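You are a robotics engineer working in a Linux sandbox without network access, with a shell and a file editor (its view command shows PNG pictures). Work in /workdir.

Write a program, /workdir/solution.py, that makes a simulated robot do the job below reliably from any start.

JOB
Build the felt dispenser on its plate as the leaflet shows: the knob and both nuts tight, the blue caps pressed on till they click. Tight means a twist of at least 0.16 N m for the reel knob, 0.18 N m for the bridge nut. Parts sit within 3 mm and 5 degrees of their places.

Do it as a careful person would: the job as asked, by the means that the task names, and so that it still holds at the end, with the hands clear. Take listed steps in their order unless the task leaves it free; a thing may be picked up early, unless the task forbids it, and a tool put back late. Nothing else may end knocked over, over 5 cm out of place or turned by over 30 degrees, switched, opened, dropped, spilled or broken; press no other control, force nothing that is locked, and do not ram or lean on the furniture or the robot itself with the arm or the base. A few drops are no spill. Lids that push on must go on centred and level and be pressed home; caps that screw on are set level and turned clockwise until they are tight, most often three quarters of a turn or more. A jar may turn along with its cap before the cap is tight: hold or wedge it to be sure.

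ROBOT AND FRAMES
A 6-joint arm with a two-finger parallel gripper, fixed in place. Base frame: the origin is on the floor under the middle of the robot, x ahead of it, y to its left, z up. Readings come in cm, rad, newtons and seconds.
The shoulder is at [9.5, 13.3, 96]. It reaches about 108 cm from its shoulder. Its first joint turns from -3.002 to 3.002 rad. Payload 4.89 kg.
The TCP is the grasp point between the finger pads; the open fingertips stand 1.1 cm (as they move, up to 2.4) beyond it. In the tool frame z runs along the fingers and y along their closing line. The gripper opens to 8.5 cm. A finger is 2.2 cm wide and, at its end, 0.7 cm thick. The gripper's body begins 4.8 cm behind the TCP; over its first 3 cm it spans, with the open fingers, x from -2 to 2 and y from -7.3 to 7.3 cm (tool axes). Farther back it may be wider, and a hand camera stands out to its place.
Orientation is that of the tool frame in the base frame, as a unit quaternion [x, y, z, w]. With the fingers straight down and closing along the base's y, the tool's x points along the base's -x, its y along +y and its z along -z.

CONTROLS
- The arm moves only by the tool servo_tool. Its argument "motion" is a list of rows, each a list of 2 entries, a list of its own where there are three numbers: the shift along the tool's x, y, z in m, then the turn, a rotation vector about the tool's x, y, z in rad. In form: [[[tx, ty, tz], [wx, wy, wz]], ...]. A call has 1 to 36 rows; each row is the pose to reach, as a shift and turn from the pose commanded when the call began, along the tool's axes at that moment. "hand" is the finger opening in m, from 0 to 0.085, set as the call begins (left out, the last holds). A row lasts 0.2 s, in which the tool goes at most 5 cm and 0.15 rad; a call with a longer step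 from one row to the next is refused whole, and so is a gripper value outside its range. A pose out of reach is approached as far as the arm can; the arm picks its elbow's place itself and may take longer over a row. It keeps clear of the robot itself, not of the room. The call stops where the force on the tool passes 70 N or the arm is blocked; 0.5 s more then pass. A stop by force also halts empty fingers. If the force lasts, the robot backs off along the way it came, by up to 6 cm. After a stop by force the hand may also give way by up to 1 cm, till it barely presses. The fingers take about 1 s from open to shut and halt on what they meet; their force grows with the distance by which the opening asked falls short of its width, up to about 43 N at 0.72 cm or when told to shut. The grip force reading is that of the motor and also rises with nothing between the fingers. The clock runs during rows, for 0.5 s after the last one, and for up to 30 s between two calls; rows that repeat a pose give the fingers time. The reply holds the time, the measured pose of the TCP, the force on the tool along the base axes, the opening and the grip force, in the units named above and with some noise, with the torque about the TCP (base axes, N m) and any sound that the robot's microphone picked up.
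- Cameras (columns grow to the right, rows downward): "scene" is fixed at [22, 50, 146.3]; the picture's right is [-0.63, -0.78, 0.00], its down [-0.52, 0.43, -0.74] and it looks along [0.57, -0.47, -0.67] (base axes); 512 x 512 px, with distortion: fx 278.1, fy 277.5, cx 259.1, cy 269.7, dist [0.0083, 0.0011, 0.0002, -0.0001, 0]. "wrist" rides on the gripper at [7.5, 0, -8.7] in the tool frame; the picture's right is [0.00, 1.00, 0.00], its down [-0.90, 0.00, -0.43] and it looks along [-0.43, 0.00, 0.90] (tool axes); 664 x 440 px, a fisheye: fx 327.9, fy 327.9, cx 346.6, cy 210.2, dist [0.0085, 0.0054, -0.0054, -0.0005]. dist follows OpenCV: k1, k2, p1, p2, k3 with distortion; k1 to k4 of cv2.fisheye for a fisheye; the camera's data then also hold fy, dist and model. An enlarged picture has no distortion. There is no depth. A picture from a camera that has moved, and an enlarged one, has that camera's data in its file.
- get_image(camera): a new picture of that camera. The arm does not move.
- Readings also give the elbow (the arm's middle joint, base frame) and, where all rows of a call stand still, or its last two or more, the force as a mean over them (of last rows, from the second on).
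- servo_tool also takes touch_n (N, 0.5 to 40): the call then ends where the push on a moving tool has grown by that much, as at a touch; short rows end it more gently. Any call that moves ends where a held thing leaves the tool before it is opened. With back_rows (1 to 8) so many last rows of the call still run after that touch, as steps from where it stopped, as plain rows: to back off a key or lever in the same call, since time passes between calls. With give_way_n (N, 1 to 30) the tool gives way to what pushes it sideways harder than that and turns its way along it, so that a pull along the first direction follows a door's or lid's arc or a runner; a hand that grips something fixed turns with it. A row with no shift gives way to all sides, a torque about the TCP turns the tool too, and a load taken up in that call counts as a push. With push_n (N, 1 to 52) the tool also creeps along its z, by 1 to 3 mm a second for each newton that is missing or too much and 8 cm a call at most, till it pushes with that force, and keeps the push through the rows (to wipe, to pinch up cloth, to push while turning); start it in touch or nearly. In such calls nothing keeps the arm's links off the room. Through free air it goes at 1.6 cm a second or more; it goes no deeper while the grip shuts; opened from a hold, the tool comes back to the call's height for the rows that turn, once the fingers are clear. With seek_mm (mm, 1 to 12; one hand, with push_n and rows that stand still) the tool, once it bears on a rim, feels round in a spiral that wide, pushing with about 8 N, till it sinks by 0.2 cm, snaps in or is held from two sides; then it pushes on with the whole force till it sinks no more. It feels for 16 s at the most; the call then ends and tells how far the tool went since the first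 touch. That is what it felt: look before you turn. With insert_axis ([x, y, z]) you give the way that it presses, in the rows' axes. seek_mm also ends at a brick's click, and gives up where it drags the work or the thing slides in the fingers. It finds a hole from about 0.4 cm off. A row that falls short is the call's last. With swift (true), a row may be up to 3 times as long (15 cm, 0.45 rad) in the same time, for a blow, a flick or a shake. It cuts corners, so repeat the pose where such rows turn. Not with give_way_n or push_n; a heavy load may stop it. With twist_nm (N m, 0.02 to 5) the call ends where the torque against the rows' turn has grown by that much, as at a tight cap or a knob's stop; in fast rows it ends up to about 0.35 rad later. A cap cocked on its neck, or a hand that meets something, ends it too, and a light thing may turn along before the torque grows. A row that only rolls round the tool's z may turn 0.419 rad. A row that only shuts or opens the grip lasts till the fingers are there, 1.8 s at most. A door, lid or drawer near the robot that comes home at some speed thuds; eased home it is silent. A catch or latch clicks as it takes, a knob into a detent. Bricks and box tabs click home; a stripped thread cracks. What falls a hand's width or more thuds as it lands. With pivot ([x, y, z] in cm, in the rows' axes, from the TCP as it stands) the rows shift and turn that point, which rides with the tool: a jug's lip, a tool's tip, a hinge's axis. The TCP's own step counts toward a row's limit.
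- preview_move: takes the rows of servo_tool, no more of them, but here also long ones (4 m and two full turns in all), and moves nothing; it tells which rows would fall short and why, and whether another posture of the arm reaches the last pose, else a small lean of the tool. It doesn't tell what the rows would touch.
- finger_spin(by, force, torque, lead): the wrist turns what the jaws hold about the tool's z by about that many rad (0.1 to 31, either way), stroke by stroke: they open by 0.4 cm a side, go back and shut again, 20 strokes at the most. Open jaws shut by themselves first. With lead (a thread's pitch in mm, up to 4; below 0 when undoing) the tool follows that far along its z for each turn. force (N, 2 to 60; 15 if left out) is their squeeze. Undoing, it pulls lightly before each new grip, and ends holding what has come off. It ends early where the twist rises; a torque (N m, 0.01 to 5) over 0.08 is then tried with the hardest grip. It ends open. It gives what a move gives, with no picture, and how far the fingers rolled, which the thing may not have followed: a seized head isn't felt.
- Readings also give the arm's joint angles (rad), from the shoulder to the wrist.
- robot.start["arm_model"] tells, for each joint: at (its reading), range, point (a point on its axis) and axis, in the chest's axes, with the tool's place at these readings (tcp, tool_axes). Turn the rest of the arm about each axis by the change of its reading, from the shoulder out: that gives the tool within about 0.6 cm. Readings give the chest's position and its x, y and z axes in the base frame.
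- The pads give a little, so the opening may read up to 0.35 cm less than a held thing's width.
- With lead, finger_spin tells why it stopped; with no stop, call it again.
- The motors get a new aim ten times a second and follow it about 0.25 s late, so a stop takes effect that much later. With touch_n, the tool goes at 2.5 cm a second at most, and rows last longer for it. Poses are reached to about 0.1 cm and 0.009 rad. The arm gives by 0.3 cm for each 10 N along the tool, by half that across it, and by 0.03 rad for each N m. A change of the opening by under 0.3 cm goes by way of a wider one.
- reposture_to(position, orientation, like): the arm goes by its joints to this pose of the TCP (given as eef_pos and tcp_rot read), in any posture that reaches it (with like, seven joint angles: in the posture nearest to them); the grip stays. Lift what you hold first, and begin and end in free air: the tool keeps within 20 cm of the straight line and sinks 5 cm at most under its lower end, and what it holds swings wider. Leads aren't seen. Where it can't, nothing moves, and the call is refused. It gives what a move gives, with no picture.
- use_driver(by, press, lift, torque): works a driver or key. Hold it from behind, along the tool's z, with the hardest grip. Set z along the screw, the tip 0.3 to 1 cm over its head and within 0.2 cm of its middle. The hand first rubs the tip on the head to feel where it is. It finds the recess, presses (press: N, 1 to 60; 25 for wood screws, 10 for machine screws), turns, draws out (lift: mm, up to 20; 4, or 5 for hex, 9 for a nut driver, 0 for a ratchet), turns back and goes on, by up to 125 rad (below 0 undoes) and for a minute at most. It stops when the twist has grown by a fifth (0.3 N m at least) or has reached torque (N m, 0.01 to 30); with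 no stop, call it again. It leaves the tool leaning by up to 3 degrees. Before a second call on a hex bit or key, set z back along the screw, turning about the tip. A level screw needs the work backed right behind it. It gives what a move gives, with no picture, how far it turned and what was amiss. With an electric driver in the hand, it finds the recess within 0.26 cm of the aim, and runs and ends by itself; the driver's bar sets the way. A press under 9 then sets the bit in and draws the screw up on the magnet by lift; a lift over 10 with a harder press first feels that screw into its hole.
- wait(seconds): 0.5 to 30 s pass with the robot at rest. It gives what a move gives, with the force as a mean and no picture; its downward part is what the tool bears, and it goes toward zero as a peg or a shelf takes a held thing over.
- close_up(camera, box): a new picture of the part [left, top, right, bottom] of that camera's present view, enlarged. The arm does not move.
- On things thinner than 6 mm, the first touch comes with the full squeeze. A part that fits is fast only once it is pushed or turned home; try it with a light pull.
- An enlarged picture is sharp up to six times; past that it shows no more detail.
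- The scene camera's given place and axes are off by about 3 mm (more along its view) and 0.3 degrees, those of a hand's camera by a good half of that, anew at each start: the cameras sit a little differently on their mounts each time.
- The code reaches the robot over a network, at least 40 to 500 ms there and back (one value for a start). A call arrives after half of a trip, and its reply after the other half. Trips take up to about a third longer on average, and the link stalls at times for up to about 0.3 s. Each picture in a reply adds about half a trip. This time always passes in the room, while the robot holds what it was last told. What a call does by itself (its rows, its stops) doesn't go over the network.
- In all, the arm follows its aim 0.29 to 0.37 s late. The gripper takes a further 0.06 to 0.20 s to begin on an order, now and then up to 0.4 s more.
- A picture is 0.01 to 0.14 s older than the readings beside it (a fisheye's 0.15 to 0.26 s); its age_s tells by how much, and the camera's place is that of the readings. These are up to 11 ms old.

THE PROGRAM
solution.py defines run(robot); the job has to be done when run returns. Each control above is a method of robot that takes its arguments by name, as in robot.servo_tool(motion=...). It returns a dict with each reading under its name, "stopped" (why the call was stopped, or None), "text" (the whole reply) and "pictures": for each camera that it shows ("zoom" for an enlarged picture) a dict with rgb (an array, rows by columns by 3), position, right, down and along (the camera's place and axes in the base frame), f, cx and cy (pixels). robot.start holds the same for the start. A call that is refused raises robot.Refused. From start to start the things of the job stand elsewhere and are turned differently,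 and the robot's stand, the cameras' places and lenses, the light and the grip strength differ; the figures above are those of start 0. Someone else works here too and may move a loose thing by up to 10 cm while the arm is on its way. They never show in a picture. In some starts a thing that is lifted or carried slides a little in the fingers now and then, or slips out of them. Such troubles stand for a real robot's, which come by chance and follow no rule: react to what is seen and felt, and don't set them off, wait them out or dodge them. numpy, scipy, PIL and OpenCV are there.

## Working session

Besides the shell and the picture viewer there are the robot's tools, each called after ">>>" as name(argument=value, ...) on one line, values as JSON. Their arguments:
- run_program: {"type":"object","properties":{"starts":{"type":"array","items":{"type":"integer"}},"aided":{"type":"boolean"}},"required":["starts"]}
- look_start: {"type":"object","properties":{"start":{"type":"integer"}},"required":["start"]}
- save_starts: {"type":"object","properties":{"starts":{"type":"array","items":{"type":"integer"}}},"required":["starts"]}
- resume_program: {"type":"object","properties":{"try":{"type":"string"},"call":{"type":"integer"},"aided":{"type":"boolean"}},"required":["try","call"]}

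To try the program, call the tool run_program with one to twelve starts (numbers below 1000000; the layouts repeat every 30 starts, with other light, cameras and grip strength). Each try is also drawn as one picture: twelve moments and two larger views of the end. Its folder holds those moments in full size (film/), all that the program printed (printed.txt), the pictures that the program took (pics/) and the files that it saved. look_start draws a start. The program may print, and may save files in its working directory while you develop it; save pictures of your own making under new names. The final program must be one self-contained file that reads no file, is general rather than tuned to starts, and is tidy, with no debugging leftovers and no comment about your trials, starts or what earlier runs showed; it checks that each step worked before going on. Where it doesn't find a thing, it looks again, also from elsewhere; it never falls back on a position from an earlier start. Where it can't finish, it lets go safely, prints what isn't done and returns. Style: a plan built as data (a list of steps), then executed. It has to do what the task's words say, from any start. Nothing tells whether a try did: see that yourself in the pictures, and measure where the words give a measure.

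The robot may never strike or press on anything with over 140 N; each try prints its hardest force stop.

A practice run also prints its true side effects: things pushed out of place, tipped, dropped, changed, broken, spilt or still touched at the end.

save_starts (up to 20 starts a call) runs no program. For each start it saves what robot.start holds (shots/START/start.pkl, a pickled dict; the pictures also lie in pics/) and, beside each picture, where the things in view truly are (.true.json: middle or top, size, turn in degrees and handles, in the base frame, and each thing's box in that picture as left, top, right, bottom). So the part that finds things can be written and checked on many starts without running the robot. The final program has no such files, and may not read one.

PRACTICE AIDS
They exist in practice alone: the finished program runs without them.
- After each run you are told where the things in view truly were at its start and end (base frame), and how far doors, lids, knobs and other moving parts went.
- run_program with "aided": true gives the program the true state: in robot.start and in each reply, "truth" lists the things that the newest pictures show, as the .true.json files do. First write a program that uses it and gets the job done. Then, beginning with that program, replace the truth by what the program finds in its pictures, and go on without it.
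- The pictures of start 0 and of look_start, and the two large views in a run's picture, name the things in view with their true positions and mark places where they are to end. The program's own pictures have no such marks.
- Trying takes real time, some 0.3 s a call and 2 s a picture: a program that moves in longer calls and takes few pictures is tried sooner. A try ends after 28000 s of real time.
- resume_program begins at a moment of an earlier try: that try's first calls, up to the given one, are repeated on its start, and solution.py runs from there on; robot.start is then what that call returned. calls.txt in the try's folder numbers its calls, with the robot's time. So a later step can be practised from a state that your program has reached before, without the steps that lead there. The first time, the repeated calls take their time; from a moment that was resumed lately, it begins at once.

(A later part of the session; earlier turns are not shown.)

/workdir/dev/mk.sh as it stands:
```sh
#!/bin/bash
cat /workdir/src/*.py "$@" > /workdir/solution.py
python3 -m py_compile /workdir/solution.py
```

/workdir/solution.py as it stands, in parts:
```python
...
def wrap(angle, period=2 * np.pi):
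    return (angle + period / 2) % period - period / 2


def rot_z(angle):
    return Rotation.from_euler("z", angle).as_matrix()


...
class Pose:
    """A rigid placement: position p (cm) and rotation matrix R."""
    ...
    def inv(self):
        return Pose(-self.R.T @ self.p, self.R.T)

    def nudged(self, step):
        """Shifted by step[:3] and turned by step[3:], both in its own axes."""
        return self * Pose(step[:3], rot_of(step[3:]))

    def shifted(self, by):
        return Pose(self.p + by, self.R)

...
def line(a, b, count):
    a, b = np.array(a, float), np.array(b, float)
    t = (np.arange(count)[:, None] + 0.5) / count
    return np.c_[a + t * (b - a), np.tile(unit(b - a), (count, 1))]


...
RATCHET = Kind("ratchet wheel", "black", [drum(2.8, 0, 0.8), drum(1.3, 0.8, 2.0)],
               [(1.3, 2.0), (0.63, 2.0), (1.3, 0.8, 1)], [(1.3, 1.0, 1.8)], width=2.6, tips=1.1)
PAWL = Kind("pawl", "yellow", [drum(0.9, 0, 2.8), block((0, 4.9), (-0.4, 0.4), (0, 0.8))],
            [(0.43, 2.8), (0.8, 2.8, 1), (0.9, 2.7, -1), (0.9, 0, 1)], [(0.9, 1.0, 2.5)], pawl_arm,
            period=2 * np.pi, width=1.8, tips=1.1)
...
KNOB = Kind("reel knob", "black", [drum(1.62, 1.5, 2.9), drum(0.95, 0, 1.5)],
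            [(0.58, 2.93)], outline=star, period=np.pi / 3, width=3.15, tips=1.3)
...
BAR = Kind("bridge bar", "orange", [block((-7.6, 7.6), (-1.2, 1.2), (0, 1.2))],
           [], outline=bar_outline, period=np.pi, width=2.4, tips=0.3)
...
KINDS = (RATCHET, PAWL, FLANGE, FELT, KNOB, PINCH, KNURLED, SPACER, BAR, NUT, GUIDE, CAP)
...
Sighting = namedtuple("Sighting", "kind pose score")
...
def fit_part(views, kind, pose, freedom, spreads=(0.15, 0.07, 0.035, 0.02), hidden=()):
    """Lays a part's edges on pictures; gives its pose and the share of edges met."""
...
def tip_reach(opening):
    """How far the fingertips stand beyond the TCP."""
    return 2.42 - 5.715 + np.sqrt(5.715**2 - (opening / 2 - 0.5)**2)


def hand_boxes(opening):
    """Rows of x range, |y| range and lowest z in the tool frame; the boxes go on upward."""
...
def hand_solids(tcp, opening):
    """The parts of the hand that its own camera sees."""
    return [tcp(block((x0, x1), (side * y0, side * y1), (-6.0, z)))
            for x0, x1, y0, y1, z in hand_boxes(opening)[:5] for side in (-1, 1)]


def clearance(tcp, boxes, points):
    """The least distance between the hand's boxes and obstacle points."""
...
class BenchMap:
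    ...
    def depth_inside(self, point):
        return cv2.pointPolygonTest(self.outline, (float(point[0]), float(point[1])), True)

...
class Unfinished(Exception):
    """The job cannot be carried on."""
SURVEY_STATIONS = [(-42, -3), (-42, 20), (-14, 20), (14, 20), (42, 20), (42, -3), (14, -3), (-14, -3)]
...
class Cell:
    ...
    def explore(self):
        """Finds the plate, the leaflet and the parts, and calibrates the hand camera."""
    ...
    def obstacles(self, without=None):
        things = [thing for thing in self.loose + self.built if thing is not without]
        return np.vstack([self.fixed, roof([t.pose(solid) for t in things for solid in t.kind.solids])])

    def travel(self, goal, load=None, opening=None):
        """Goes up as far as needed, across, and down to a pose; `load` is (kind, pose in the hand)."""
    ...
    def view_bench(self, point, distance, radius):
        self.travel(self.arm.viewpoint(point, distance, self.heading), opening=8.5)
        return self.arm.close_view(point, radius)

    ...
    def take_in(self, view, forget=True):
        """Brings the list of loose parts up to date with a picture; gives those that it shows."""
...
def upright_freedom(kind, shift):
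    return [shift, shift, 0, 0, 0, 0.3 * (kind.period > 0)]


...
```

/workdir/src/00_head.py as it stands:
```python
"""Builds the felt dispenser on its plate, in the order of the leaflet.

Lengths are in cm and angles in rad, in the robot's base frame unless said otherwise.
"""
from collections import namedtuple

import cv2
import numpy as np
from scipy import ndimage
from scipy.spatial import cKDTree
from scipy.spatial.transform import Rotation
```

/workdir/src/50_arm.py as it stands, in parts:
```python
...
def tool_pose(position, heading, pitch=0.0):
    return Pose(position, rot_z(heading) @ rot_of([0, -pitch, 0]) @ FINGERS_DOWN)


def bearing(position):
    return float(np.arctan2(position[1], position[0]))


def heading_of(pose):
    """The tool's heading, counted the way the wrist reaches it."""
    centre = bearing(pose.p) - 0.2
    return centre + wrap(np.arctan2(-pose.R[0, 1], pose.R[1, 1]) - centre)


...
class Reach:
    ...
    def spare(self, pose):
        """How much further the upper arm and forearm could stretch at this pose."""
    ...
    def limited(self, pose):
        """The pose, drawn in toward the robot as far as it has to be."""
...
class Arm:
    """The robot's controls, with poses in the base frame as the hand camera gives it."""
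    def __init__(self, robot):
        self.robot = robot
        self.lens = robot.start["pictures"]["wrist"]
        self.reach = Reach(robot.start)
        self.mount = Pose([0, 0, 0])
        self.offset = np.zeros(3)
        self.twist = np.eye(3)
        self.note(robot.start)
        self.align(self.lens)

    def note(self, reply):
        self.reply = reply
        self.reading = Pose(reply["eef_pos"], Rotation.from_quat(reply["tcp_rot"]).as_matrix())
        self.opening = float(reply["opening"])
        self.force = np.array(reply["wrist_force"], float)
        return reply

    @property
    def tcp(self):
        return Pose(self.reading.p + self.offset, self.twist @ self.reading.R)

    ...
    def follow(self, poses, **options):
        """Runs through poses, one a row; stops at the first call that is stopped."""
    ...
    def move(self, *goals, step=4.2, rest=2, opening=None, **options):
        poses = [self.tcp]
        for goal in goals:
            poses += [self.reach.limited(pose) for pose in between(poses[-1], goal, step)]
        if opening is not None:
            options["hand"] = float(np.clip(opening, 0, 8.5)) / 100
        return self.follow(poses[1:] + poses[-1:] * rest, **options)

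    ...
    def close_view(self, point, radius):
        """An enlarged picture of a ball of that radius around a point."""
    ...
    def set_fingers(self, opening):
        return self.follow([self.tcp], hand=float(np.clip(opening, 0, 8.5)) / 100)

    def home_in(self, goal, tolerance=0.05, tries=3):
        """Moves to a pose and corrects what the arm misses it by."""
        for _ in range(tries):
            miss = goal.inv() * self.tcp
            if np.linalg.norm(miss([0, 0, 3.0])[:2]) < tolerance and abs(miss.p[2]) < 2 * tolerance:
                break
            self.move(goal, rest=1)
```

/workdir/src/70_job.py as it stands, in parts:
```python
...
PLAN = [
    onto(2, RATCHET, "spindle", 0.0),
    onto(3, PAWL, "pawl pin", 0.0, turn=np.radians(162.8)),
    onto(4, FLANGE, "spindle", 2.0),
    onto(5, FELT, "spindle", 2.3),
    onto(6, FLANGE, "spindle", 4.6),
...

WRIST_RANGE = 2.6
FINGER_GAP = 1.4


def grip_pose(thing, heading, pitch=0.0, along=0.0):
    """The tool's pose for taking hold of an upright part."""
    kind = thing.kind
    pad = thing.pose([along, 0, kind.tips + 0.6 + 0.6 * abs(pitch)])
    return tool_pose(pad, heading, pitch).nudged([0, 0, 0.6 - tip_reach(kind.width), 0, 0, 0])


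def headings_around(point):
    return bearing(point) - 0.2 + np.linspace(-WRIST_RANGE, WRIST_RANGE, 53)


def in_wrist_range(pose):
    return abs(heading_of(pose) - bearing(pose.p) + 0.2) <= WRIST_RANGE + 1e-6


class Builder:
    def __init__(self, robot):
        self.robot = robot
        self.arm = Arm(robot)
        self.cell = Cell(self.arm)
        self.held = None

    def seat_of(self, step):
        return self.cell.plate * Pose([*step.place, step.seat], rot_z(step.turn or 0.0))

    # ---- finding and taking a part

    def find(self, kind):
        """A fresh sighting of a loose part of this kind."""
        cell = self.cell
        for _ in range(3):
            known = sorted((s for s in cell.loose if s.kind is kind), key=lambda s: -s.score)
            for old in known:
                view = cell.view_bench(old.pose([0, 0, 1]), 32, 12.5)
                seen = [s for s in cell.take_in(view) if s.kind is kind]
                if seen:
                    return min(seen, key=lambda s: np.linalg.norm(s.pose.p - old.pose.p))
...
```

```bash
cd /workdir && python3 - <<'EOF'
p='src/70_job.py'; s=open(p).read()
head=s[:s.index('WRIST_RANGE = 2.6')]
body='''WRIST_RANGE = 2.6
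FINGER_GAP = 1.2
THREAD_PITCH_MM = 1.25
SEATED = 0.15


class Lost(Exception):
    """The part has left the fingers."""


def grip_pose(thing, heading, pitch=0.0, along=0.0):
    """The tool's pose for taking hold of an upright part."""
    kind = thing.kind
    pad = thing.pose([along, 0, kind.tips + 0.6 + 0.6 * abs(pitch)])
    return tool_pose(pad, heading, pitch).nudged([0, 0, 0.6 - tip_reach(kind.width), 0, 0, 0])


def headings_around(point):
    return bearing(point) - 0.2 + np.linspace(-WRIST_RANGE, WRIST_RANGE, 53)


def in_wrist_range(pose):
    return abs(heading_of(pose) - bearing(pose.p) + 0.2) <= WRIST_RANGE + 1e-6


def finger_room(kind):
    return np.vstack([hand_boxes(kind.width + gap) for gap in (0, FINGER_GAP)])


def up(height):
    return np.array([0, 0, height], float)


class Builder:
    def __init__(self, robot):
        self.robot = robot
        self.arm = Arm(robot)
        self.cell = Cell(self.arm)
        self.held = None

    def seat_of(self, step):
        return self.cell.plate * Pose([*step.place, step.seat], rot_z(step.turn or 0.0))

    # ---- finding and taking a part

    def find(self, kind):
        """A fresh sighting of a loose part of this kind."""
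        cell = self.cell
        for _ in range(3):
            known = sorted((s for s in cell.loose if s.kind is kind), key=lambda s: -s.score)
            for old in known:
                view = cell.view_bench(old.pose([0, 0, 1]), 32, 12.5)
                seen = [s for s in cell.take_in(view) if s.kind is kind]
                if seen:
                    return min(seen, key=lambda s: np.linalg.norm(s.pose.p - old.pose.p))
            DBG("lost", kind.name)
            for at in SURVEY_STATIONS:
                if any(s.kind is kind for s in cell.take_in(cell.view_bench(cell.frame([*at, 0]), 45, 19))):
                    break
            else:
                break
        raise Unfinished(f"no {kind.name} was found")

    def placings(self, step, grip):
        """Tool poses that seat a part held so (its pose in the tool frame)."""
        seat = self.seat_of(step)
        if step.turn is None:
            turns = np.radians(np.arange(0, 360, 5))
        else:
            turns = np.arange(0, 2 * np.pi - 0.1, step.kind.period)
        poses = [seat.nudged([0, 0, 0, 0, 0, turn]) * grip.inv() for turn in turns]
        return [pose for pose in poses if in_wrist_range(pose)]

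    def best_placing(self, step, grip, points):
        boxes = finger_room(step.kind)
        boxes = boxes[boxes[:, 2] > 0] if step.kind is RATCHET else boxes
        rated = [(min(clearance(pose, boxes, points), 0.5)
                  - 0.1 * abs(wrap(heading_of(pose) - self.cell.heading)), pose)
                 for pose in self.placings(step, grip)]
        return max(rated, key=lambda r: r[0], default=(-9, None))

    def plan_grip(self, step, thing):
        """(heading, pitch, place along the part) of the best grip; upright and central if it can be."""
        kind, reach = thing.kind, self.arm.reach
        points = self.cell.obstacles(without=thing)
        boxes = finger_room(kind)
        if kind in (BAR, KNOB):
            headings = thing.pose.yaw + np.arange(0, 2 * np.pi - 0.1, kind.period)
        else:
            headings = headings_around(thing.pose.p)
        best = (-9, None)
        for pitch in (0, 0.12, 0.2, 0.28, 0.36, 0.44, 0.52, 0.6):
            for along in (0, -1.5, 1.5, -3, 3, -5.5, 5.5) if kind is BAR else (0,):
                for heading in headings:
                    pose = grip_pose(thing, heading, pitch, along)
                    if not in_wrist_range(pose) or reach.spare(pose.shifted(up(4))) < 0:
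                        continue
                    room = min(clearance(pose.shifted(up(rise)), boxes, points) for rise in (0, 2))
                    rating = (min(room, 0.8) + 0.2 - 0.05 * abs(wrap(heading - bearing(pose.p)))
                              - 0.4 * (pitch > 0 or abs(along) > 3) - 0.5 * pitch - 0.05 * abs(along)
                              - 2 * (room < 0.15))
                    if kind is PAWL and not pitch:
                        rating += 0.1 * np.cos(wrap(thing.pose.yaw - heading - np.pi)) - 0.1
                        if rating > best[0]:
                            rating += self.best_placing(step, pose.inv() * thing.pose, points)[0] - 0.4
                    if rating > best[0]:
                        best = (rating, (heading, pitch, along))
            if best[0] > 0.55 - 0.5 * pitch:
                break
        DBG("grip", kind.name, self.cell.frame.inv()(thing.pose.p)[:2].round(1), round(best[0], 2), best[1] and np.round(best[1], 2))
        return best[1]

    def take(self, thing, grip):
        """Takes hold of a part; False if it is no longer there."""
        arm, cell, kind = self.arm, self.cell, thing.kind
        cell.travel(arm.reach.limited(grip_pose(thing, *grip).shifted(up(kind.height - kind.tips + 3.5))),
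                    opening=kind.width + FINGER_GAP)
        view = arm.close_view(thing.pose(up(kind.height / 2)), kind.radius + 1.2)
        pose, share = fit_part([view], kind, thing.pose, upright_freedom(kind, 0.3),
                               hidden=hand_solids(arm.tcp, arm.opening))
        DBG(" near", (pose.p - thing.pose.p)[:2].round(2), round(share, 2))
        if share < 0.5:
            return False
        heading = grip[0] + wrap(pose.yaw - thing.pose.yaw)
        goal = grip_pose(Sighting(kind, pose, share), heading, *grip[1:])
        arm.move(goal.shifted(up(kind.height - kind.tips + 0.6)), rest=0)
        if arm.move(goal, step=0.6, rest=1, touch_n=10)["stopped"]:
            DBG(" touched", (arm.tcp.p - goal.p).round(2))
            arm.move(goal.shifted(up(6)))
            return False
        arm.home_in(goal, 0.08, 2)
        arm.set_fingers(0)
        held = arm.tcp.inv() * pose
        DBG(" closed", arm.opening, arm.reply["gripper_force"], held.p.round(2), arm.force)
        if abs(arm.opening - kind.width) > 0.3:
            arm.set_fingers(kind.width + FINGER_GAP)
            arm.move(goal.shifted(up(6)))
            return False
        held.p[1] = 0
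        cell.loose = [other for other in cell.loose if other is not thing]
        self.held = (kind, held)
        return True

    def carry(self, goal):
        self.cell.travel(goal, self.held)
        self.check_hold()

    def check_hold(self):
        if self.arm.opening < self.held[0].width - 0.6:
            DBG(" LOST at", self.cell.frame.inv()(self.arm.tcp.p).round(1), self.arm.opening, TEXT(self.arm.reply))
            self.held = None
            raise Lost

    def look_at_held(self):
        """Measures how the part sits in the hand; False if it cannot be made out."""
        arm, (kind, held) = self.arm, self.held
        view = arm.close_view((arm.tcp * held)(up(kind.height / 2)), min(kind.radius, 4.5) + 1.2)
        hidden = hand_solids(arm.tcp, arm.opening + 0.1)
        freedom = [0.3, 0.3, 0.3, 0.05, 0.05, 0.3 * (kind.period > 0)]
        pose, share = fit_part([view], kind, arm.tcp * held, freedom, hidden=hidden)
        if share < 0.8:
            pads = Pose(up(tip_reach(kind.width) - 0.6))
            for x, z, turn in itertools.product((0, -0.4, 0.4), (0, -0.5, 0.5), (0, -0.12, 0.12)):
                start = arm.tcp * pads.nudged([x, 0, z, 0, turn, 0]) * pads.inv() * held
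                other, met = fit_part([view], kind, start, freedom, hidden=hidden)
                if met > share + 0.03:
                    pose, share = other, met
        seen = arm.tcp.inv() * pose
        DBG("   held", (seen.p - held.p).round(2), np.degrees(Rotation.from_matrix(seen.R @ held.R.T).as_rotvec()).round(1), round(share, 2), arm.opening)
        KEEP("held", kind.name, held.p, held.R, arm.opening, arm.mount.p, arm.mount.R)
        if share < 0.55:
            return False
        self.held = (kind, seen)
        return True

    # ---- putting it down or in its place

    def let_go(self):
        arm, kind = self.arm, self.held[0]
        arm.set_fingers(kind.width + FINGER_GAP)
        self.held = None
        arm.move(arm.tcp.shifted(up(kind.height - kind.tips + 3.5)))

    def set_aside(self):
        """Stands the held part on a free spot of the bench, well within reach."""
        arm, cell, (kind, held) = self.arm, self.cell, self.held
        now = arm.tcp * held
        points = cell.obstacles()
        tree = cKDTree(points[:, :2])
        spots = cell.bench.points[::4, ::4].reshape(-1, 3) * [1, 1, 0] + up(cell.level)
        room = np.minimum(tree.query(spots[:, :2])[0], [cell.bench.depth_inside(p) - 2 for p in spots])
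        away = np.hypot(*(spots - arm.reach.base)[:, :2].T)
        rating = (np.minimum(room - kind.radius, 4) - 0.05 * np.linalg.norm(spots - now.p, axis=1)
                  - 9 * ((away < 42) | (away > 84)))
        for spot in spots[np.argsort(-rating)[:60]]:
            turn = bearing(spot) - bearing(now.p)
            pose = Pose(spot, rot_z(now.yaw + turn))
            goal = pose * held.inv()
            if clearance(goal, finger_room(kind), points) > 1.0:
                break
        DBG(" aside", cell.frame.inv()(spot).round(1))
        self.carry(goal.shifted(up(1.5)))
        arm.move(goal.shifted(up(-1.0)), step=0.3, rest=0, touch_n=4)
        self.let_go()
        cell.loose.append(Sighting(kind, pose, 2.0))

    def fetch(self, step):
        for _ in range(6):
            thing = self.find(step.kind)
            grip = self.plan_grip(step, thing)
            if grip and self.take(thing, grip):
                if not grip[1] and abs(grip[2]) <= 3:
                    return
                self.set_aside()
        raise Unfinished(f"the {step.kind.name} could not be picked up")

    def aim(self, step, near):
        """The tool's pose, close to `near`, that seats the part as it is held."""
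        held, seat = self.held[1], self.seat_of(step)
        part = near * held
        turn = wrap(part.yaw - seat.yaw, step.kind.period) if step.turn is not None else 0.0
        if part.tilt > 0.012:
            return Pose(seat.p, rot_z(part.yaw - turn)) * held.inv()
        goal = Pose(near.p, rot_z(-turn) @ near.R)
        return goal.shifted(seat.p - (goal * held).p)

    def lower(self, step, goal):
        """Lowers the part over its post, feeling for the way where it is caught; gives how high it stays."""
        arm = self.arm
        arm.move(goal.shifted(up(-0.15)), step=0.35, rest=0, touch_n=10)
        DBG(" down", (arm.tcp.p - goal.p).round(2), arm.force, bool(arm.reply["stopped"]))
        for spiral in (2, 3, 4):
            self.check_hold()
            if arm.tcp.p[2] - goal.p[2] < SEATED:
                break
            arm.follow([arm.tcp] * 10, push_n=10, seek_mm=spiral)
            DBG(" seek", (arm.tcp.p - goal.p).round(2), arm.force, TEXT(arm.reply))
            if arm.tcp.p[2] - goal.p[2] > SEATED:
                arm.move(goal.shifted(up(-0.15)), step=0.35, rest=0, touch_n=14)
                DBG(" down", (arm.tcp.p - goal.p).round(2), arm.force, bool(arm.reply["stopped"]))
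        return arm.tcp.p[2] - goal.p[2]

    def screw(self, step, goal):
        """Starts a part on its thread and turns it down until it is tight."""
        arm = self.arm
        arm.move(goal, step=0.25, rest=0, touch_n=6)
        DBG(" touch", (arm.tcp.p - goal.p).round(2), arm.force)
        self.check_hold()
        for _ in range(8):
            before = arm.tcp.p[2]
            arm.note(self.robot.finger_spin(by=30, torque=step.torque, lead=THREAD_PITCH_MM, force=15))
            DBG(" spin", (arm.tcp.p - goal.p).round(2), arm.opening, TEXT(arm.reply))
            if arm.reply["stopped"]:
                return "torque" in arm.reply["stopped"]
            if arm.tcp.p[2] > before:
                return False
        return False

    def press(self):
        """Pushes on the held cap, ever harder, until it clicks."""
        arm = self.arm
        for force in (20, 30, 42):
            if "snap" in arm.heard:
                break
            arm.follow([arm.tcp] * 8, push_n=force)
            DBG(" press", arm.force, TEXT(arm.reply))
        return "snap" in arm.heard

    def install(self, step):
        """Puts the held part in its place; False if it had to be laid down again."""
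        arm, cell = self.arm, self.cell
        rating, goal = self.best_placing(step, self.held[1], cell.obstacles())
        entry = step.entry - step.seat
        self.carry(goal.shifted(up(entry + 1.0)))
        if not self.look_at_held() or (goal * self.held[1]).tilt > (0.02 if step.finish else 0.06):
            self.set_aside()
            return False
        goal = self.aim(step, goal)
        arm.heard = ""
        arm.move(goal.shifted(up(entry + 0.4)), rest=1)
        arm.home_in(goal.shifted(up(entry + 0.4)), 0.07, 2)
        DBG(" hover", round(rating, 2), round(heading_of(goal) - cell.heading, 2), (arm.tcp.p - goal.p - up(entry + 0.4)).round(2))
        if step.finish == "screw":
            done = self.screw(step, goal)
        else:
            done = self.lower(step, goal) < 2 * SEATED
            done = done and (step.finish != "press" or self.press())
        DBG(" done", done, (arm.tcp.p - goal.p).round(2))
        self.let_go()
        return True

    def inspect(self, step):
        arm, kind, seat = self.arm, step.kind, self.seat_of(step)
        view = arm.close_view(seat(up(kind.height / 2)), min(kind.radius, 5) + 1.2)
        hidden = hand_solids(arm.tcp, arm.opening)
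        best = (0, None)
        for rise in np.arange(0, step.entry - step.seat + 0.3, 0.4):
            for turn in np.arange(0, kind.period, 0.26) if kind is KNOB else (0,):
                pose, share = fit_part([view], kind, seat.nudged([0, 0, rise, 0, 0, turn]),
                                       [0.04, 0.04, 0.3, 0, 0, 0.3 * (kind.period > 0)], hidden=hidden)
                if share > best[0]:
                    best = (share, pose)
            if best[0] > 0.8:
                break
        share, pose = best
        DBG(" check", (seat.inv() * pose).p.round(2), round(np.degrees(pose.yaw - seat.yaw), 1), round(share, 2))

    def carry_out(self, step):
        for _ in range(6):
            try:
                self.fetch(step)
                if self.install(step):
                    self.inspect(step)
                    self.cell.built.append(Sighting(step.kind, self.seat_of(step), 1.0))
                    return
            except Lost:
                self.arm.set_fingers(8.5)
                point = self.arm.tcp.p * [1, 1, 0] + up(self.cell.level)
                self.cell.take_in(self.cell.view_bench(point, 40, 18))
        raise Unfinished(f"the {step.kind.name} could not be put in its place")


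def run(robot):
    builder = Builder(robot)
    builder.cell.explore()
    for step in PLAN:
        SNAP(builder)
        builder.carry_out(step)
    builder.arm.move(builder.arm.tcp.shifted(up(10)))
'''
open(p,'w').write(head+body)
p='src/00_head.py'; s=open(p).read()
s=s.replace("from collections import namedtuple","import itertools\nfrom collections import namedtuple")
open(p,'w').write(s)
p='src/50_arm.py'; s=open(p).read()
s=s.replace("""        self.twist = np.eye(3)
        self.note""","""        self.twist = np.eye(3)
        self.heard = ""
        self.note""")
s=s.replace("""        self.force = np.array(reply["wrist_force"], float)
""","""        self.force = np.array(reply["wrist_force"], float)
        self.heard += " ".join(line for line in reply["text"].splitlines() if line.startswith("heard"))
""")
open(p,'w').write(s)
EOF
cat > dev/dbg.py <<'EOF'


import pickle as _pk, time as _tm, traceback as _tb
_KEPT=[]; _LOG=open('dbg.txt','w'); _R=[None,0,0]; _SN={}
def DBG(*a): print(f'[{_R[1]} {_R[2]:.0f}s]',*a,file=_LOG,flush=True)
def KEEP(*a): _KEPT.append((_R[1],)+a)
def TEXT(r):
    skip=('time','eef_pos','tcp_rot','wrist_force','opening','gripper_force','joint angles','elbow','joints allow','chest','mean force','ft_torque','stopped')
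    return ((r['stopped'] or '').replace('; the commanded pose now lies on the row\'s line, as far along as the tool got','')+''.join(' | '+l for l in r['text'].split('\n') if l and not l.startswith(skip)))
def _plain(x):
    if isinstance(x,Pose): return ('Pose',x.p,x.R)
    if isinstance(x,Kind): return ('Kind',x.name)
    if isinstance(x,Sighting): return ('Sighting',[_plain(y) for y in x])
    if isinstance(x,(BenchMap,Reach)): return (type(x).__name__,_plain(x.__dict__))
    if isinstance(x,dict): return {k:_plain(v) for k,v in x.items()}
    if isinstance(x,list): return [_plain(v) for v in x]
    return x
def _back(x):
    if isinstance(x,tuple) and x and isinstance(x[0],str):
        if x[0]=='Pose': return Pose(*x[1:])
        if x[0]=='Kind': return [k for k in KINDS if k.name==x[1]][0]
        if x[0]=='Sighting': return Sighting(*_back(x[1]))
        if x[0] in('BenchMap','Reach'):
            o=object.__new__(globals()[x[0]]); o.__dict__.update(_back(x[1])); return o
    if isinstance(x,dict): return {k:_back(v) for k,v in x.items()}
    if isinstance(x,list): return [_back(v) for v in x]
    return x
def SNAP(b):
    c={k:v for k,v in b.cell.__dict__.items() if k!='arm'}
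    a={k:v for k,v in b.arm.__dict__.items() if k in('lens','reach','mount','offset','twist')}
    _SN[_R[1]]=(_plain(c),_plain(a)); DBG('--- step',len(b.cell.built))
class _Spy:
    def __init__(s,r): s._r=r; s.start=r.start; s.Refused=r.Refused
    def __getattr__(s,n):
        f=getattr(s._r,n)
        def g(**k):
            r=f(**k); _R[1]+=1; _R[2]=r['time']
            t=TEXT(r)
            if n=='servo_tool' and t and 'changed by as much' not in t and 'push_n' not in k: DBG('      ~',{a:b for a,b in k.items() if a!='motion'},t)
            return r
        return g
_run=run
def run(robot):
    t=_tm.process_time(); w=_tm.time()
    try: _run(_Spy(robot))
    except Exception: DBG(_tb.format_exc())
    finally:
        DBG('cpu',round(_tm.process_time()-t),'wall',round(_tm.time()-w)); _pk.dump(_KEPT,open('kept.pkl','wb')); _pk.dump(_SN,open('snap.pkl','wb'))
EOF
dev/mk.sh dev/dbg.py; python3 -m pyflakes solution.py 2>&1 | head
```

```text
python3.13: No module named pyflakes
```

>>> run_program(starts=[1,9,3,4])

```text
start 1: the program ran to its end; ended at 5 s after 2 calls; force stops 0; side effects: none; picture: runs/012_start1/film.png
truly, at the start (base frame, cm): ratchet wheel middle [26.8, -45.3, 75.0], turned -103.0 degrees; pawl middle [66.0, -47.3, 75.4], turned 55.0 degrees; reel flange middle [55.6, -37.9, 75.3], turned -174.0 degrees; reel flange middle [72.0, -32.0, 75.3], turned 28.0 degrees; felt reel middle [59.8, -17.0, 75.1], turned 154.0 degrees; guide roller middle [46.7, -61.0, 75.5], turned 161.0 degrees; spacer middle [53.0, -57.3, 76.5], turned -50.0 degrees; guide roller middle [6.1, -75.6, 75.5], turned 108.0 degrees; spacer middle [21.1, -70.7, 76.5], turned 136.0 degrees; knurled roller middle [40.9, -64.0, 75.5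], turned 48.0 degrees; pinch roller middle [17.0, -84.0, 75.5], turned 13.0 degrees; bridge bar middle [34.5, -94.2, 74.6], turned 152.0 degrees; reel knob middle [75.4, -42.4, 75.5], turned -39.0 degrees; axle cap middle [-3.3, -76.2, 74.8], turned 92.0 degrees; bridge nut middle [29.4, -67.5, 75.0], turned -154.0 degrees; axle cap middle [23.0, -91.9, 74.8], turned 15.0 degrees
truly, at the end (base frame, cm): ratchet wheel middle [26.8, -45.3, 75.0], turned -103.0 degrees; pawl middle [66.0, -47.3, 75.4], turned 55.0 degrees; reel flange middle [55.6, -37.9, 75.3], turned -174.0 degrees; reel flange middle [72.0, -32.0, 75.3], turned 28.0 degrees; felt reel middle [59.8, -17.0, 75.1], turned 154.0 degrees; guide roller middle [46.7, -61.0, 75.5], turned 161.0 degrees; spacer middle [53.0, -57.3, 76.5], turned -50.0 degrees; guide roller middle [6.1, -75.6, 75.5], turned 108.0 degrees; spacer middle [21.1, -70.7, 76.5], turned 136.0 degrees; knurled roller middle [40.9, -64.0, 75.5], turned 48.0 degrees; pinch roller middle [17.0, -84.0, 75.5], turned 13.0 degrees; bridge bar middle [34.5, -94.2, 74.6], turned 152.0 degrees; reel knob middle [75.4, -42.4, 75.5], turned -39.0 degrees; axle cap middle [-3.3, -76.2, 74.8], turned 92.0 degrees; bridge nut middle [29.4, -67.5, 75.0], turned -154.0 degrees; axle cap middle [23.0, -91.9, 74.8], turned 15.0 degrees

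start 9: the program ran to its end; ended at 4 s after 2 calls; force stops 0; side effects: none; picture: runs/012_start9/film.png
truly, at the start (base frame, cm): ratchet wheel middle [57.6, -30.8, 75.0], turned 51.0 degrees; pawl middle [83.0, -20.6, 75.4], turned 141.0 degrees; reel flange middle [68.2, -35.8, 75.3], turned -109.0 degrees; reel flange middle [89.2, -30.0, 75.3], turned 49.0 degrees; felt reel middle [93.1, -47.0, 75.1], turned 55.0 degrees; guide roller middle [29.0, -82.7, 75.5], turned 33.0 degrees; spacer middle [20.7, -71.8, 76.5], turned -151.0 degrees; guide roller middle [61.8, -63.5, 75.5], turned 140.0 degrees; spacer middle [31.5, -60.1, 76.5], turned -25.0 degrees; knurled roller middle [39.5, -45.5, 75.5], turned -131.0 degrees; pinch roller middle [38.1, -77.3, 75.5], turned 165.0 degrees; bridge bar middle [43.8, -83.0, 74.6], turned -44.0 degrees; reel knob middle [64.9, -55.6, 75.5], turned 99.0 degrees; axle cap middle [31.1, -72.9, 74.8], turned -43.0 degrees; bridge nut middle [27.6, -57.3, 75.0], turned 25.0 degrees; axle cap middle [36.4, -65.1, 74.8], turned -135.0 degrees
truly, at the end (base frame, cm): ratchet wheel middle [57.6, -30.8, 75.0], turned 51.0 degrees; pawl middle [83.0, -20.6, 75.4], turned 141.0 degrees; reel flange middle [68.2, -35.8, 75.3], turned -109.0 degrees; reel flange middle [89.2, -30.0, 75.3], turned 49.0 degrees; felt reel middle [93.1, -47.0, 75.1], turned 55.0 degrees; guide roller middle [29.0, -82.7, 75.5], turned 33.0 degrees; spacer middle [20.7, -71.8, 76.5], turned -151.0 degrees; guide roller middle [61.8, -63.5, 75.5], turned 140.0 degrees; spacer middle [31.5, -60.1, 76.5], turned -25.0 degrees; knurled roller middle [39.5, -45.5, 75.5], turned -131.0 degrees; pinch roller middle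 [38.1, -77.3, 75.5], turned 165.0 degrees; bridge bar middle [43.8, -83.0, 74.6], turned -44.0 degrees; reel knob middle [64.9, -55.6, 75.5], turned 99.0 degrees; axle cap middle [31.1, -72.9, 74.8], turned -43.0 degrees; bridge nut middle [27.6, -57.3, 75.0], turned 25.0 degrees; axle cap middle [36.4, -65.1, 74.8], turned -135.0 degrees

start 3: the program ran to its end; ended at 3 s after 2 calls; force stops 0; side effects: none; picture: runs/012_start3/film.png
truly, at the start (base frame, cm): ratchet wheel middle [89.2, 22.0, 75.0], turned -4.0 degrees; pawl middle [50.1, -6.0, 75.4], turned -92.0 degrees; reel flange middle [68.6, 17.8, 75.3], turned -89.0 degrees; reel flange middle [56.3, 33.4, 75.3], turned -2.0 degrees; felt reel middle [79.0, -9.1, 75.1], turned -139.0 degrees; guide roller middle [67.8, -44.4, 75.5], turned -147.0 degrees; spacer middle [55.3, -32.8, 76.5], turned -78.0 degrees; guide roller middle [77.0, -31.7, 75.5], turned -73.0 degrees; spacer middle [51.1, -53.1, 76.5], turned 158.0 degrees; knurled roller middle [50.5, -16.3, 75.5], turned -116.0 degrees; pinch roller middle [58.1, -46.0, 75.5], turned -89.0 degrees; bridge bar middle [79.1, -44.9, 74.6], turned -148.0 degrees; reel knob middle [73.6, 8.9, 75.5], turned 4.0 degrees; axle cap middle [62.3, -29.1, 74.8], turned -173.0 degrees; bridge nut middle [60.7, -36.9, 75.0], turned 120.0 degrees; axle cap middle [61.1, -50.5, 74.8], turned -72.0 degrees
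truly, at the end (base frame, cm): ratchet wheel middle [89.2, 22.0, 75.0], turned -4.0 degrees; pawl middle [50.1, -6.0, 75.4], turned -92.0 degrees; reel flange middle [68.6, 17.8, 75.3], turned -89.0 degrees; reel flange middle [56.3, 33.4, 75.3], turned -2.0 degrees; felt reel middle [79.0, -9.1, 75.1], turned -139.0 degrees; guide roller middle [67.8, -44.4, 75.5], turned -147.0 degrees; spacer middle [55.3, -32.8, 76.5], turned -78.0 degrees; guide roller middle [77.0, -31.7, 75.5], turned -73.0 degrees; spacer middle [51.1, -53.1, 76.5], turned 158.0 degrees; knurled roller middle [50.5, -16.3, 75.5], turned -116.0 degrees; pinch roller middle [58.1, -46.0, 75.5], turned -89.0 degrees; bridge bar middle [79.1, -44.9, 74.6], turned -148.0 degrees; reel knob middle [73.6, 8.9, 75.5], turned 4.0 degrees; axle cap middle [62.3, -29.1, 74.8], turned -173.0 degrees; bridge nut middle [60.7, -36.9, 75.0], turned 120.0 degrees; axle cap middle [61.1, -50.5, 74.8], turned -72.0 degrees

start 4: the program ran to its end; ended at 5 s after 2 calls; force stops 0; side effects: none; picture: runs/012_start4/film.png
truly, at the start (base frame, cm): ratchet wheel middle [76.0, 38.0, 75.0], turned 112.0 degrees; pawl middle [49.4, 34.3, 75.4], turned 60.0 degrees; reel flange middle [67.7, 26.1, 75.3], turned 2.0 degrees; reel flange middle [63.2, 42.0, 75.3], turned -94.0 degrees; felt reel middle [49.9, 24.6, 75.1], turned 140.0 degrees; guide roller middle [76.1, -7.9, 75.5], turned 110.0 degrees; spacer middle [63.9, -24.5, 76.5], turned -65.0 degrees; guide roller middle [53.7, -14.0, 75.5], turned 95.0 degrees; spacer middle [60.5, -15.5, 76.5], turned -161.0 degrees; knurled roller middle [66.5, -18.2, 75.5], turned 44.0 degrees; pinch roller middle [48.2, -16.5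, 75.5], turned -58.0 degrees; bridge bar middle [80.5, -15.7, 74.6], turned 90.0 degrees; reel knob middle [69.3, 2.8, 75.5], turned 152.0 degrees; axle cap middle [77.8, -33.2, 74.8], turned -49.0 degrees; bridge nut middle [63.0, -31.1, 75.0], turned -128.0 degrees; axle cap middle [68.3, -32.2, 74.8], turned -9.0 degrees
truly, at the end (base frame, cm): ratchet wheel middle [76.0, 38.0, 75.0], turned 112.0 degrees; pawl middle [49.4, 34.3, 75.4], turned 60.0 degrees; reel flange middle [67.7, 26.1, 75.3], turned 2.0 degrees; reel flange middle [63.2, 42.0, 75.3], turned -94.0 degrees; felt reel middle [49.9, 24.6, 75.1], turned 140.0 degrees; guide roller middle [76.1, -7.9, 75.5], turned 110.0 degrees; spacer middle [63.9, -24.5, 76.5], turned -65.0 degrees; guide roller middle [53.7, -14.0, 75.5], turned 95.0 degrees; spacer middle [60.5, -15.5, 76.5], turned -161.0 degrees; knurled roller middle [66.5, -18.2, 75.5], turned 44.0 degrees; pinch roller middle [48.2, -16.5, 75.5], turned -58.0 degrees; bridge bar middle [80.5, -15.7, 74.6], turned 90.0 degrees; reel knob middle [69.3, 2.8, 75.5], turned 152.0 degrees; axle cap middle [77.8, -33.2, 74.8], turned -49.0 degrees; bridge nut middle [63.0, -31.1, 75.0], turned -128.0 degrees; axle cap middle [68.3, -32.2, 74.8], turned -9.0 degrees
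```

```bash
cd /workdir && cat runs/012_start1/dbg.txt
```

```text
[2 5s] Traceback (most recent call last):
  File "solution.py", line 1388, in run
    try: _run(_Spy(robot))
         ~~~~^^^^^^^^^^^^^
  File "solution.py", line 1339, in run
    builder.cell.explore()
    ~~~~~~~~~~~~~~~~~~~~^^
  File "solution.py", line 856, in explore
    pictures = [self.view_bench(self.frame([*at, 0]), 45, 19).picture for at in SURVEY_STATIONS]
                ~~~~~~~~~~~~~~~^^^^^^^^^^^^^^^^^^^^^^^^^^^^^^
  File "solution.py", line 928, in view_bench
    return self.arm.close_view(point, radius)
           ~~~~~~~~~~~~~~~~~~~^^^^^^^^^^^^^^^
  File "solution.py", line 799, in close_view
    picture = self.robot.close_up(camera="wrist", box=box)["pictures"]["zoom"]
              ~~~~~~~~~~~~~~~~~~~^^^^^^^^^^^^^^^^^^^^^^^^^
  File "solution.py", line 1380, in g
    r=f(**k); _R[1]+=1; _R[2]=r['time']
                              ~^^^^^^^^
KeyError: 'time'

[2 5s] cpu 0 wall 4
```

```bash
cd /workdir && sed -i "s/_R\[2\]=r\['time'\]/_R[2]=r.get('time',_R[2])/; s/            t=TEXT(r)$/            t=TEXT(r) if n=='servo_tool' else ''/" dev/dbg.py && dev/mk.sh dev/dbg.py
```

```text
(no output)
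```

>>> run_program(starts=[1,9,3,4])

```text
start 1: the program ran to its end; ended at 486 s after 186 calls; force stops 0; side effects: none; picture: runs/013_start1/film.png
truly, at the start (base frame, cm): ratchet wheel middle [26.8, -45.3, 75.0], turned -103.0 degrees; pawl middle [66.0, -47.3, 75.4], turned 55.0 degrees; reel flange middle [55.6, -37.9, 75.3], turned -174.0 degrees; reel flange middle [72.0, -32.0, 75.3], turned 28.0 degrees; felt reel middle [59.8, -17.0, 75.1], turned 154.0 degrees; guide roller middle [46.7, -61.0, 75.5], turned 161.0 degrees; spacer middle [53.0, -57.3, 76.5], turned -50.0 degrees; guide roller middle [6.1, -75.6, 75.5], turned 108.0 degrees; spacer middle [21.1, -70.7, 76.5], turned 136.0 degrees; knurled roller middle [40.9, -64.0, 75.5], turned 48.0 degrees; pinch roller middle [17.0, -84.0, 75.5], turned 13.0 degrees; bridge bar middle [34.5, -94.2, 74.6], turned 152.0 degrees; reel knob middle [75.4, -42.4, 75.5], turned -39.0 degrees; axle cap middle [-3.3, -76.2, 74.8], turned 92.0 degrees; bridge nut middle [29.4, -67.5, 75.0], turned -154.0 degrees; axle cap middle [23.0, -91.9, 74.8], turned 15.0 degrees
truly, at the end (base frame, cm): ratchet wheel middle [44.2, -46.4, 78.0], turned -89.0 degrees; pawl middle [38.6, -46.0, 78.4], turned 28.0 degrees; reel flange middle [44.2, -46.3, 82.8], turned 176.0 degrees; reel flange middle [44.2, -46.3, 80.3], turned 8.0 degrees; felt reel middle [44.2, -46.4, 80.4], turned 123.0 degrees; guide roller middle [46.7, -61.0, 75.5], turned 161.0 degrees; spacer middle [53.0, -57.3, 76.5], turned -50.0 degrees; guide roller middle [6.1, -75.6, 75.5], turned 108.0 degrees; spacer middle [21.1, -70.7, 76.5], turned 136.0 degrees; knurled roller middle [40.9, -64.0,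 75.5], turned 48.0 degrees; pinch roller middle [33.2, -55.1, 80.4], turned 49.0 degrees; bridge bar middle [34.5, -94.2, 74.6], turned 152.0 degrees; reel knob middle [44.2, -46.3, 85.6], turned -41.0 degrees; axle cap middle [-3.3, -76.2, 74.8], turned 92.0 degrees; bridge nut middle [29.4, -67.5, 75.0], turned -154.0 degrees; axle cap middle [23.0, -91.9, 74.8], turned 15.0 degrees

start 9: the program ran to its end; ended at 77 s after 46 calls; force stops 0; side effects: none; picture: runs/013_start9/film.png
truly, at the start (base frame, cm): ratchet wheel middle [57.6, -30.8, 75.0], turned 51.0 degrees; pawl middle [83.0, -20.6, 75.4], turned 141.0 degrees; reel flange middle [68.2, -35.8, 75.3], turned -109.0 degrees; reel flange middle [89.2, -30.0, 75.3], turned 49.0 degrees; felt reel middle [93.1, -47.0, 75.1], turned 55.0 degrees; guide roller middle [29.0, -82.7, 75.5], turned 33.0 degrees; spacer middle [20.7, -71.8, 76.5], turned -151.0 degrees; guide roller middle [61.8, -63.5, 75.5], turned 140.0 degrees; spacer middle [31.5, -60.1, 76.5], turned -25.0 degrees; knurled roller middle [39.5, -45.5, 75.5], turned -131.0 degrees; pinch roller middle [38.1, -77.3, 75.5], turned 165.0 degrees; bridge bar middle [43.8, -83.0, 74.6], turned -44.0 degrees; reel knob middle [64.9, -55.6, 75.5], turned 99.0 degrees; axle cap middle [31.1, -72.9, 74.8], turned -43.0 degrees; bridge nut middle [27.6, -57.3, 75.0], turned 25.0 degrees; axle cap middle [36.4, -65.1, 74.8], turned -135.0 degrees
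truly, at the end (base frame, cm): ratchet wheel middle [57.6, -30.8, 75.0], turned 51.0 degrees; pawl middle [83.0, -20.6, 75.4], turned 141.0 degrees; reel flange middle [68.2, -35.8, 75.3], turned -109.0 degrees; reel flange middle [89.2, -30.0, 75.3], turned 49.0 degrees; felt reel middle [93.1, -47.0, 75.1], turned 55.0 degrees; guide roller middle [29.0, -82.7, 75.5], turned 33.0 degrees; spacer middle [20.7, -71.8, 76.5], turned -151.0 degrees; guide roller middle [61.8, -63.5, 75.5], turned 140.0 degrees; spacer middle [31.5, -60.1, 76.5], turned -25.0 degrees; knurled roller middle [39.5, -45.5, 75.5], turned -131.0 degrees; pinch roller middle [38.1, -77.3, 75.5], turned 165.0 degrees; bridge bar middle [43.8, -83.0, 74.6], turned -44.0 degrees; reel knob middle [64.9, -55.6, 75.5], turned 99.0 degrees; axle cap middle [31.1, -72.9, 74.8], turned -43.0 degrees; bridge nut middle [27.6, -57.3, 75.0], turned 25.0 degrees; axle cap middle [36.4, -65.1, 74.8], turned -135.0 degrees

start 3: the program ran to its end; ended at 980 s after 309 calls; force stops 0; side effects: none; picture: runs/013_start3/film.png
truly, at the start (base frame, cm): ratchet wheel middle [89.2, 22.0, 75.0], turned -4.0 degrees; pawl middle [50.1, -6.0, 75.4], turned -92.0 degrees; reel flange middle [68.6, 17.8, 75.3], turned -89.0 degrees; reel flange middle [56.3, 33.4, 75.3], turned -2.0 degrees; felt reel middle [79.0, -9.1, 75.1], turned -139.0 degrees; guide roller middle [67.8, -44.4, 75.5], turned -147.0 degrees; spacer middle [55.3, -32.8, 76.5], turned -78.0 degrees; guide roller middle [77.0, -31.7, 75.5], turned -73.0 degrees; spacer middle [51.1, -53.1, 76.5], turned 158.0 degrees; knurled roller middle [50.5, -16.3, 75.5], turned -116.0 degrees; pinch roller middle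 [58.1, -46.0, 75.5], turned -89.0 degrees; bridge bar middle [79.1, -44.9, 74.6], turned -148.0 degrees; reel knob middle [73.6, 8.9, 75.5], turned 4.0 degrees; axle cap middle [62.3, -29.1, 74.8], turned -173.0 degrees; bridge nut middle [60.7, -36.9, 75.0], turned 120.0 degrees; axle cap middle [61.1, -50.5, 74.8], turned -72.0 degrees
truly, at the end (base frame, cm): pawl middle [59.9, -5.3, 78.4], turned 73.0 degrees; reel flange middle [64.0, -1.5, 80.3], turned -108.0 degrees; reel flange middle [64.0, -1.5, 82.8], turned -37.0 degrees; guide roller middle [62.0, -21.7, 80.4], turned -158.0 degrees; spacer middle [57.8, -15.5, 79.5], turned -48.0 degrees; guide roller middle [69.0, -9.4, 80.4], turned -83.0 degrees; spacer middle [70.3, -15.5, 79.5], turned -158.0 degrees; knurled roller middle [65.7, -15.5, 80.4], turned -101.0 degrees; pinch roller middle [62.4, -15.5, 80.4], turned -54.0 degrees; bridge bar middle [63.9, -15.5, 82.6], turned -90.0 degrees; reel knob middle [64.0, -1.5, 85.6], turned -57.0 degrees; axle cap middle [62.0, -21.8, 82.8], turned -139.0 degrees; bridge nut middle [70.2, -15.5, 84.2], turned 129.0 degrees; axle cap middle [69.0, -9.5, 82.8], turned -36.0 degrees; bridge nut middle [57.8, -15.5, 84.2], turned 101.0 degrees; leaflet middle [97.4, -14.7, 87.3], turned -96.0 degrees

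start 4: the program ran to its end; ended at 219 s after 154 calls; force stops 0; side effects: none; picture: runs/013_start4/film.png
truly, at the start (base frame, cm): ratchet wheel middle [76.0, 38.0, 75.0], turned 112.0 degrees; pawl middle [49.4, 34.3, 75.4], turned 60.0 degrees; reel flange middle [67.7, 26.1, 75.3], turned 2.0 degrees; reel flange middle [63.2, 42.0, 75.3], turned -94.0 degrees; felt reel middle [49.9, 24.6, 75.1], turned 140.0 degrees; guide roller middle [76.1, -7.9, 75.5], turned 110.0 degrees; spacer middle [63.9, -24.5, 76.5], turned -65.0 degrees; guide roller middle [53.7, -14.0, 75.5], turned 95.0 degrees; spacer middle [60.5, -15.5, 76.5], turned -161.0 degrees; knurled roller middle [66.5, -18.2, 75.5], turned 44.0 degrees; pinch roller middle [48.2, -16.5, 75.5], turned -58.0 degrees; bridge bar middle [80.5, -15.7, 74.6], turned 90.0 degrees; reel knob middle [69.3, 2.8, 75.5], turned 152.0 degrees; axle cap middle [77.8, -33.2, 74.8], turned -49.0 degrees; bridge nut middle [63.0, -31.1, 75.0], turned -128.0 degrees; axle cap middle [68.3, -32.2, 74.8], turned -9.0 degrees
truly, at the end (base frame, cm): pawl middle [54.9, 9.8, 78.4], turned 73.0 degrees; reel flange middle [59.0, 13.5, 82.8], turned -23.0 degrees; reel flange middle [59.0, 13.5, 80.3], turned -128.0 degrees; felt reel middle [58.9, 13.6, 80.4], turned 90.0 degrees; guide roller middle [76.1, -7.9, 75.5], turned 110.0 degrees; spacer middle [63.9, -24.5, 76.5], turned -65.0 degrees; guide roller middle [53.7, -14.0, 75.5], turned 95.0 degrees; spacer middle [60.5, -15.5, 76.5], turned -161.0 degrees; knurled roller middle [66.5, -18.2, 75.5], turned 44.0 degrees; pinch roller middle [48.2, -16.5, 75.5], turned -58.0 degrees; bridge bar middle [80.5, -15.7, 74.6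], turned 90.0 degrees; reel knob middle [69.3, 2.8, 75.5], turned 152.0 degrees; bridge nut middle [63.0, -31.1, 75.0], turned -128.0 degrees; axle cap middle [68.3, -32.2, 74.8], turned -9.0 degrees; bridge nut middle [49.2, -28.1, 75.0], turned -97.0 degrees; leaflet middle [93.5, 9.6, 87.3], turned -87.0 degrees
```

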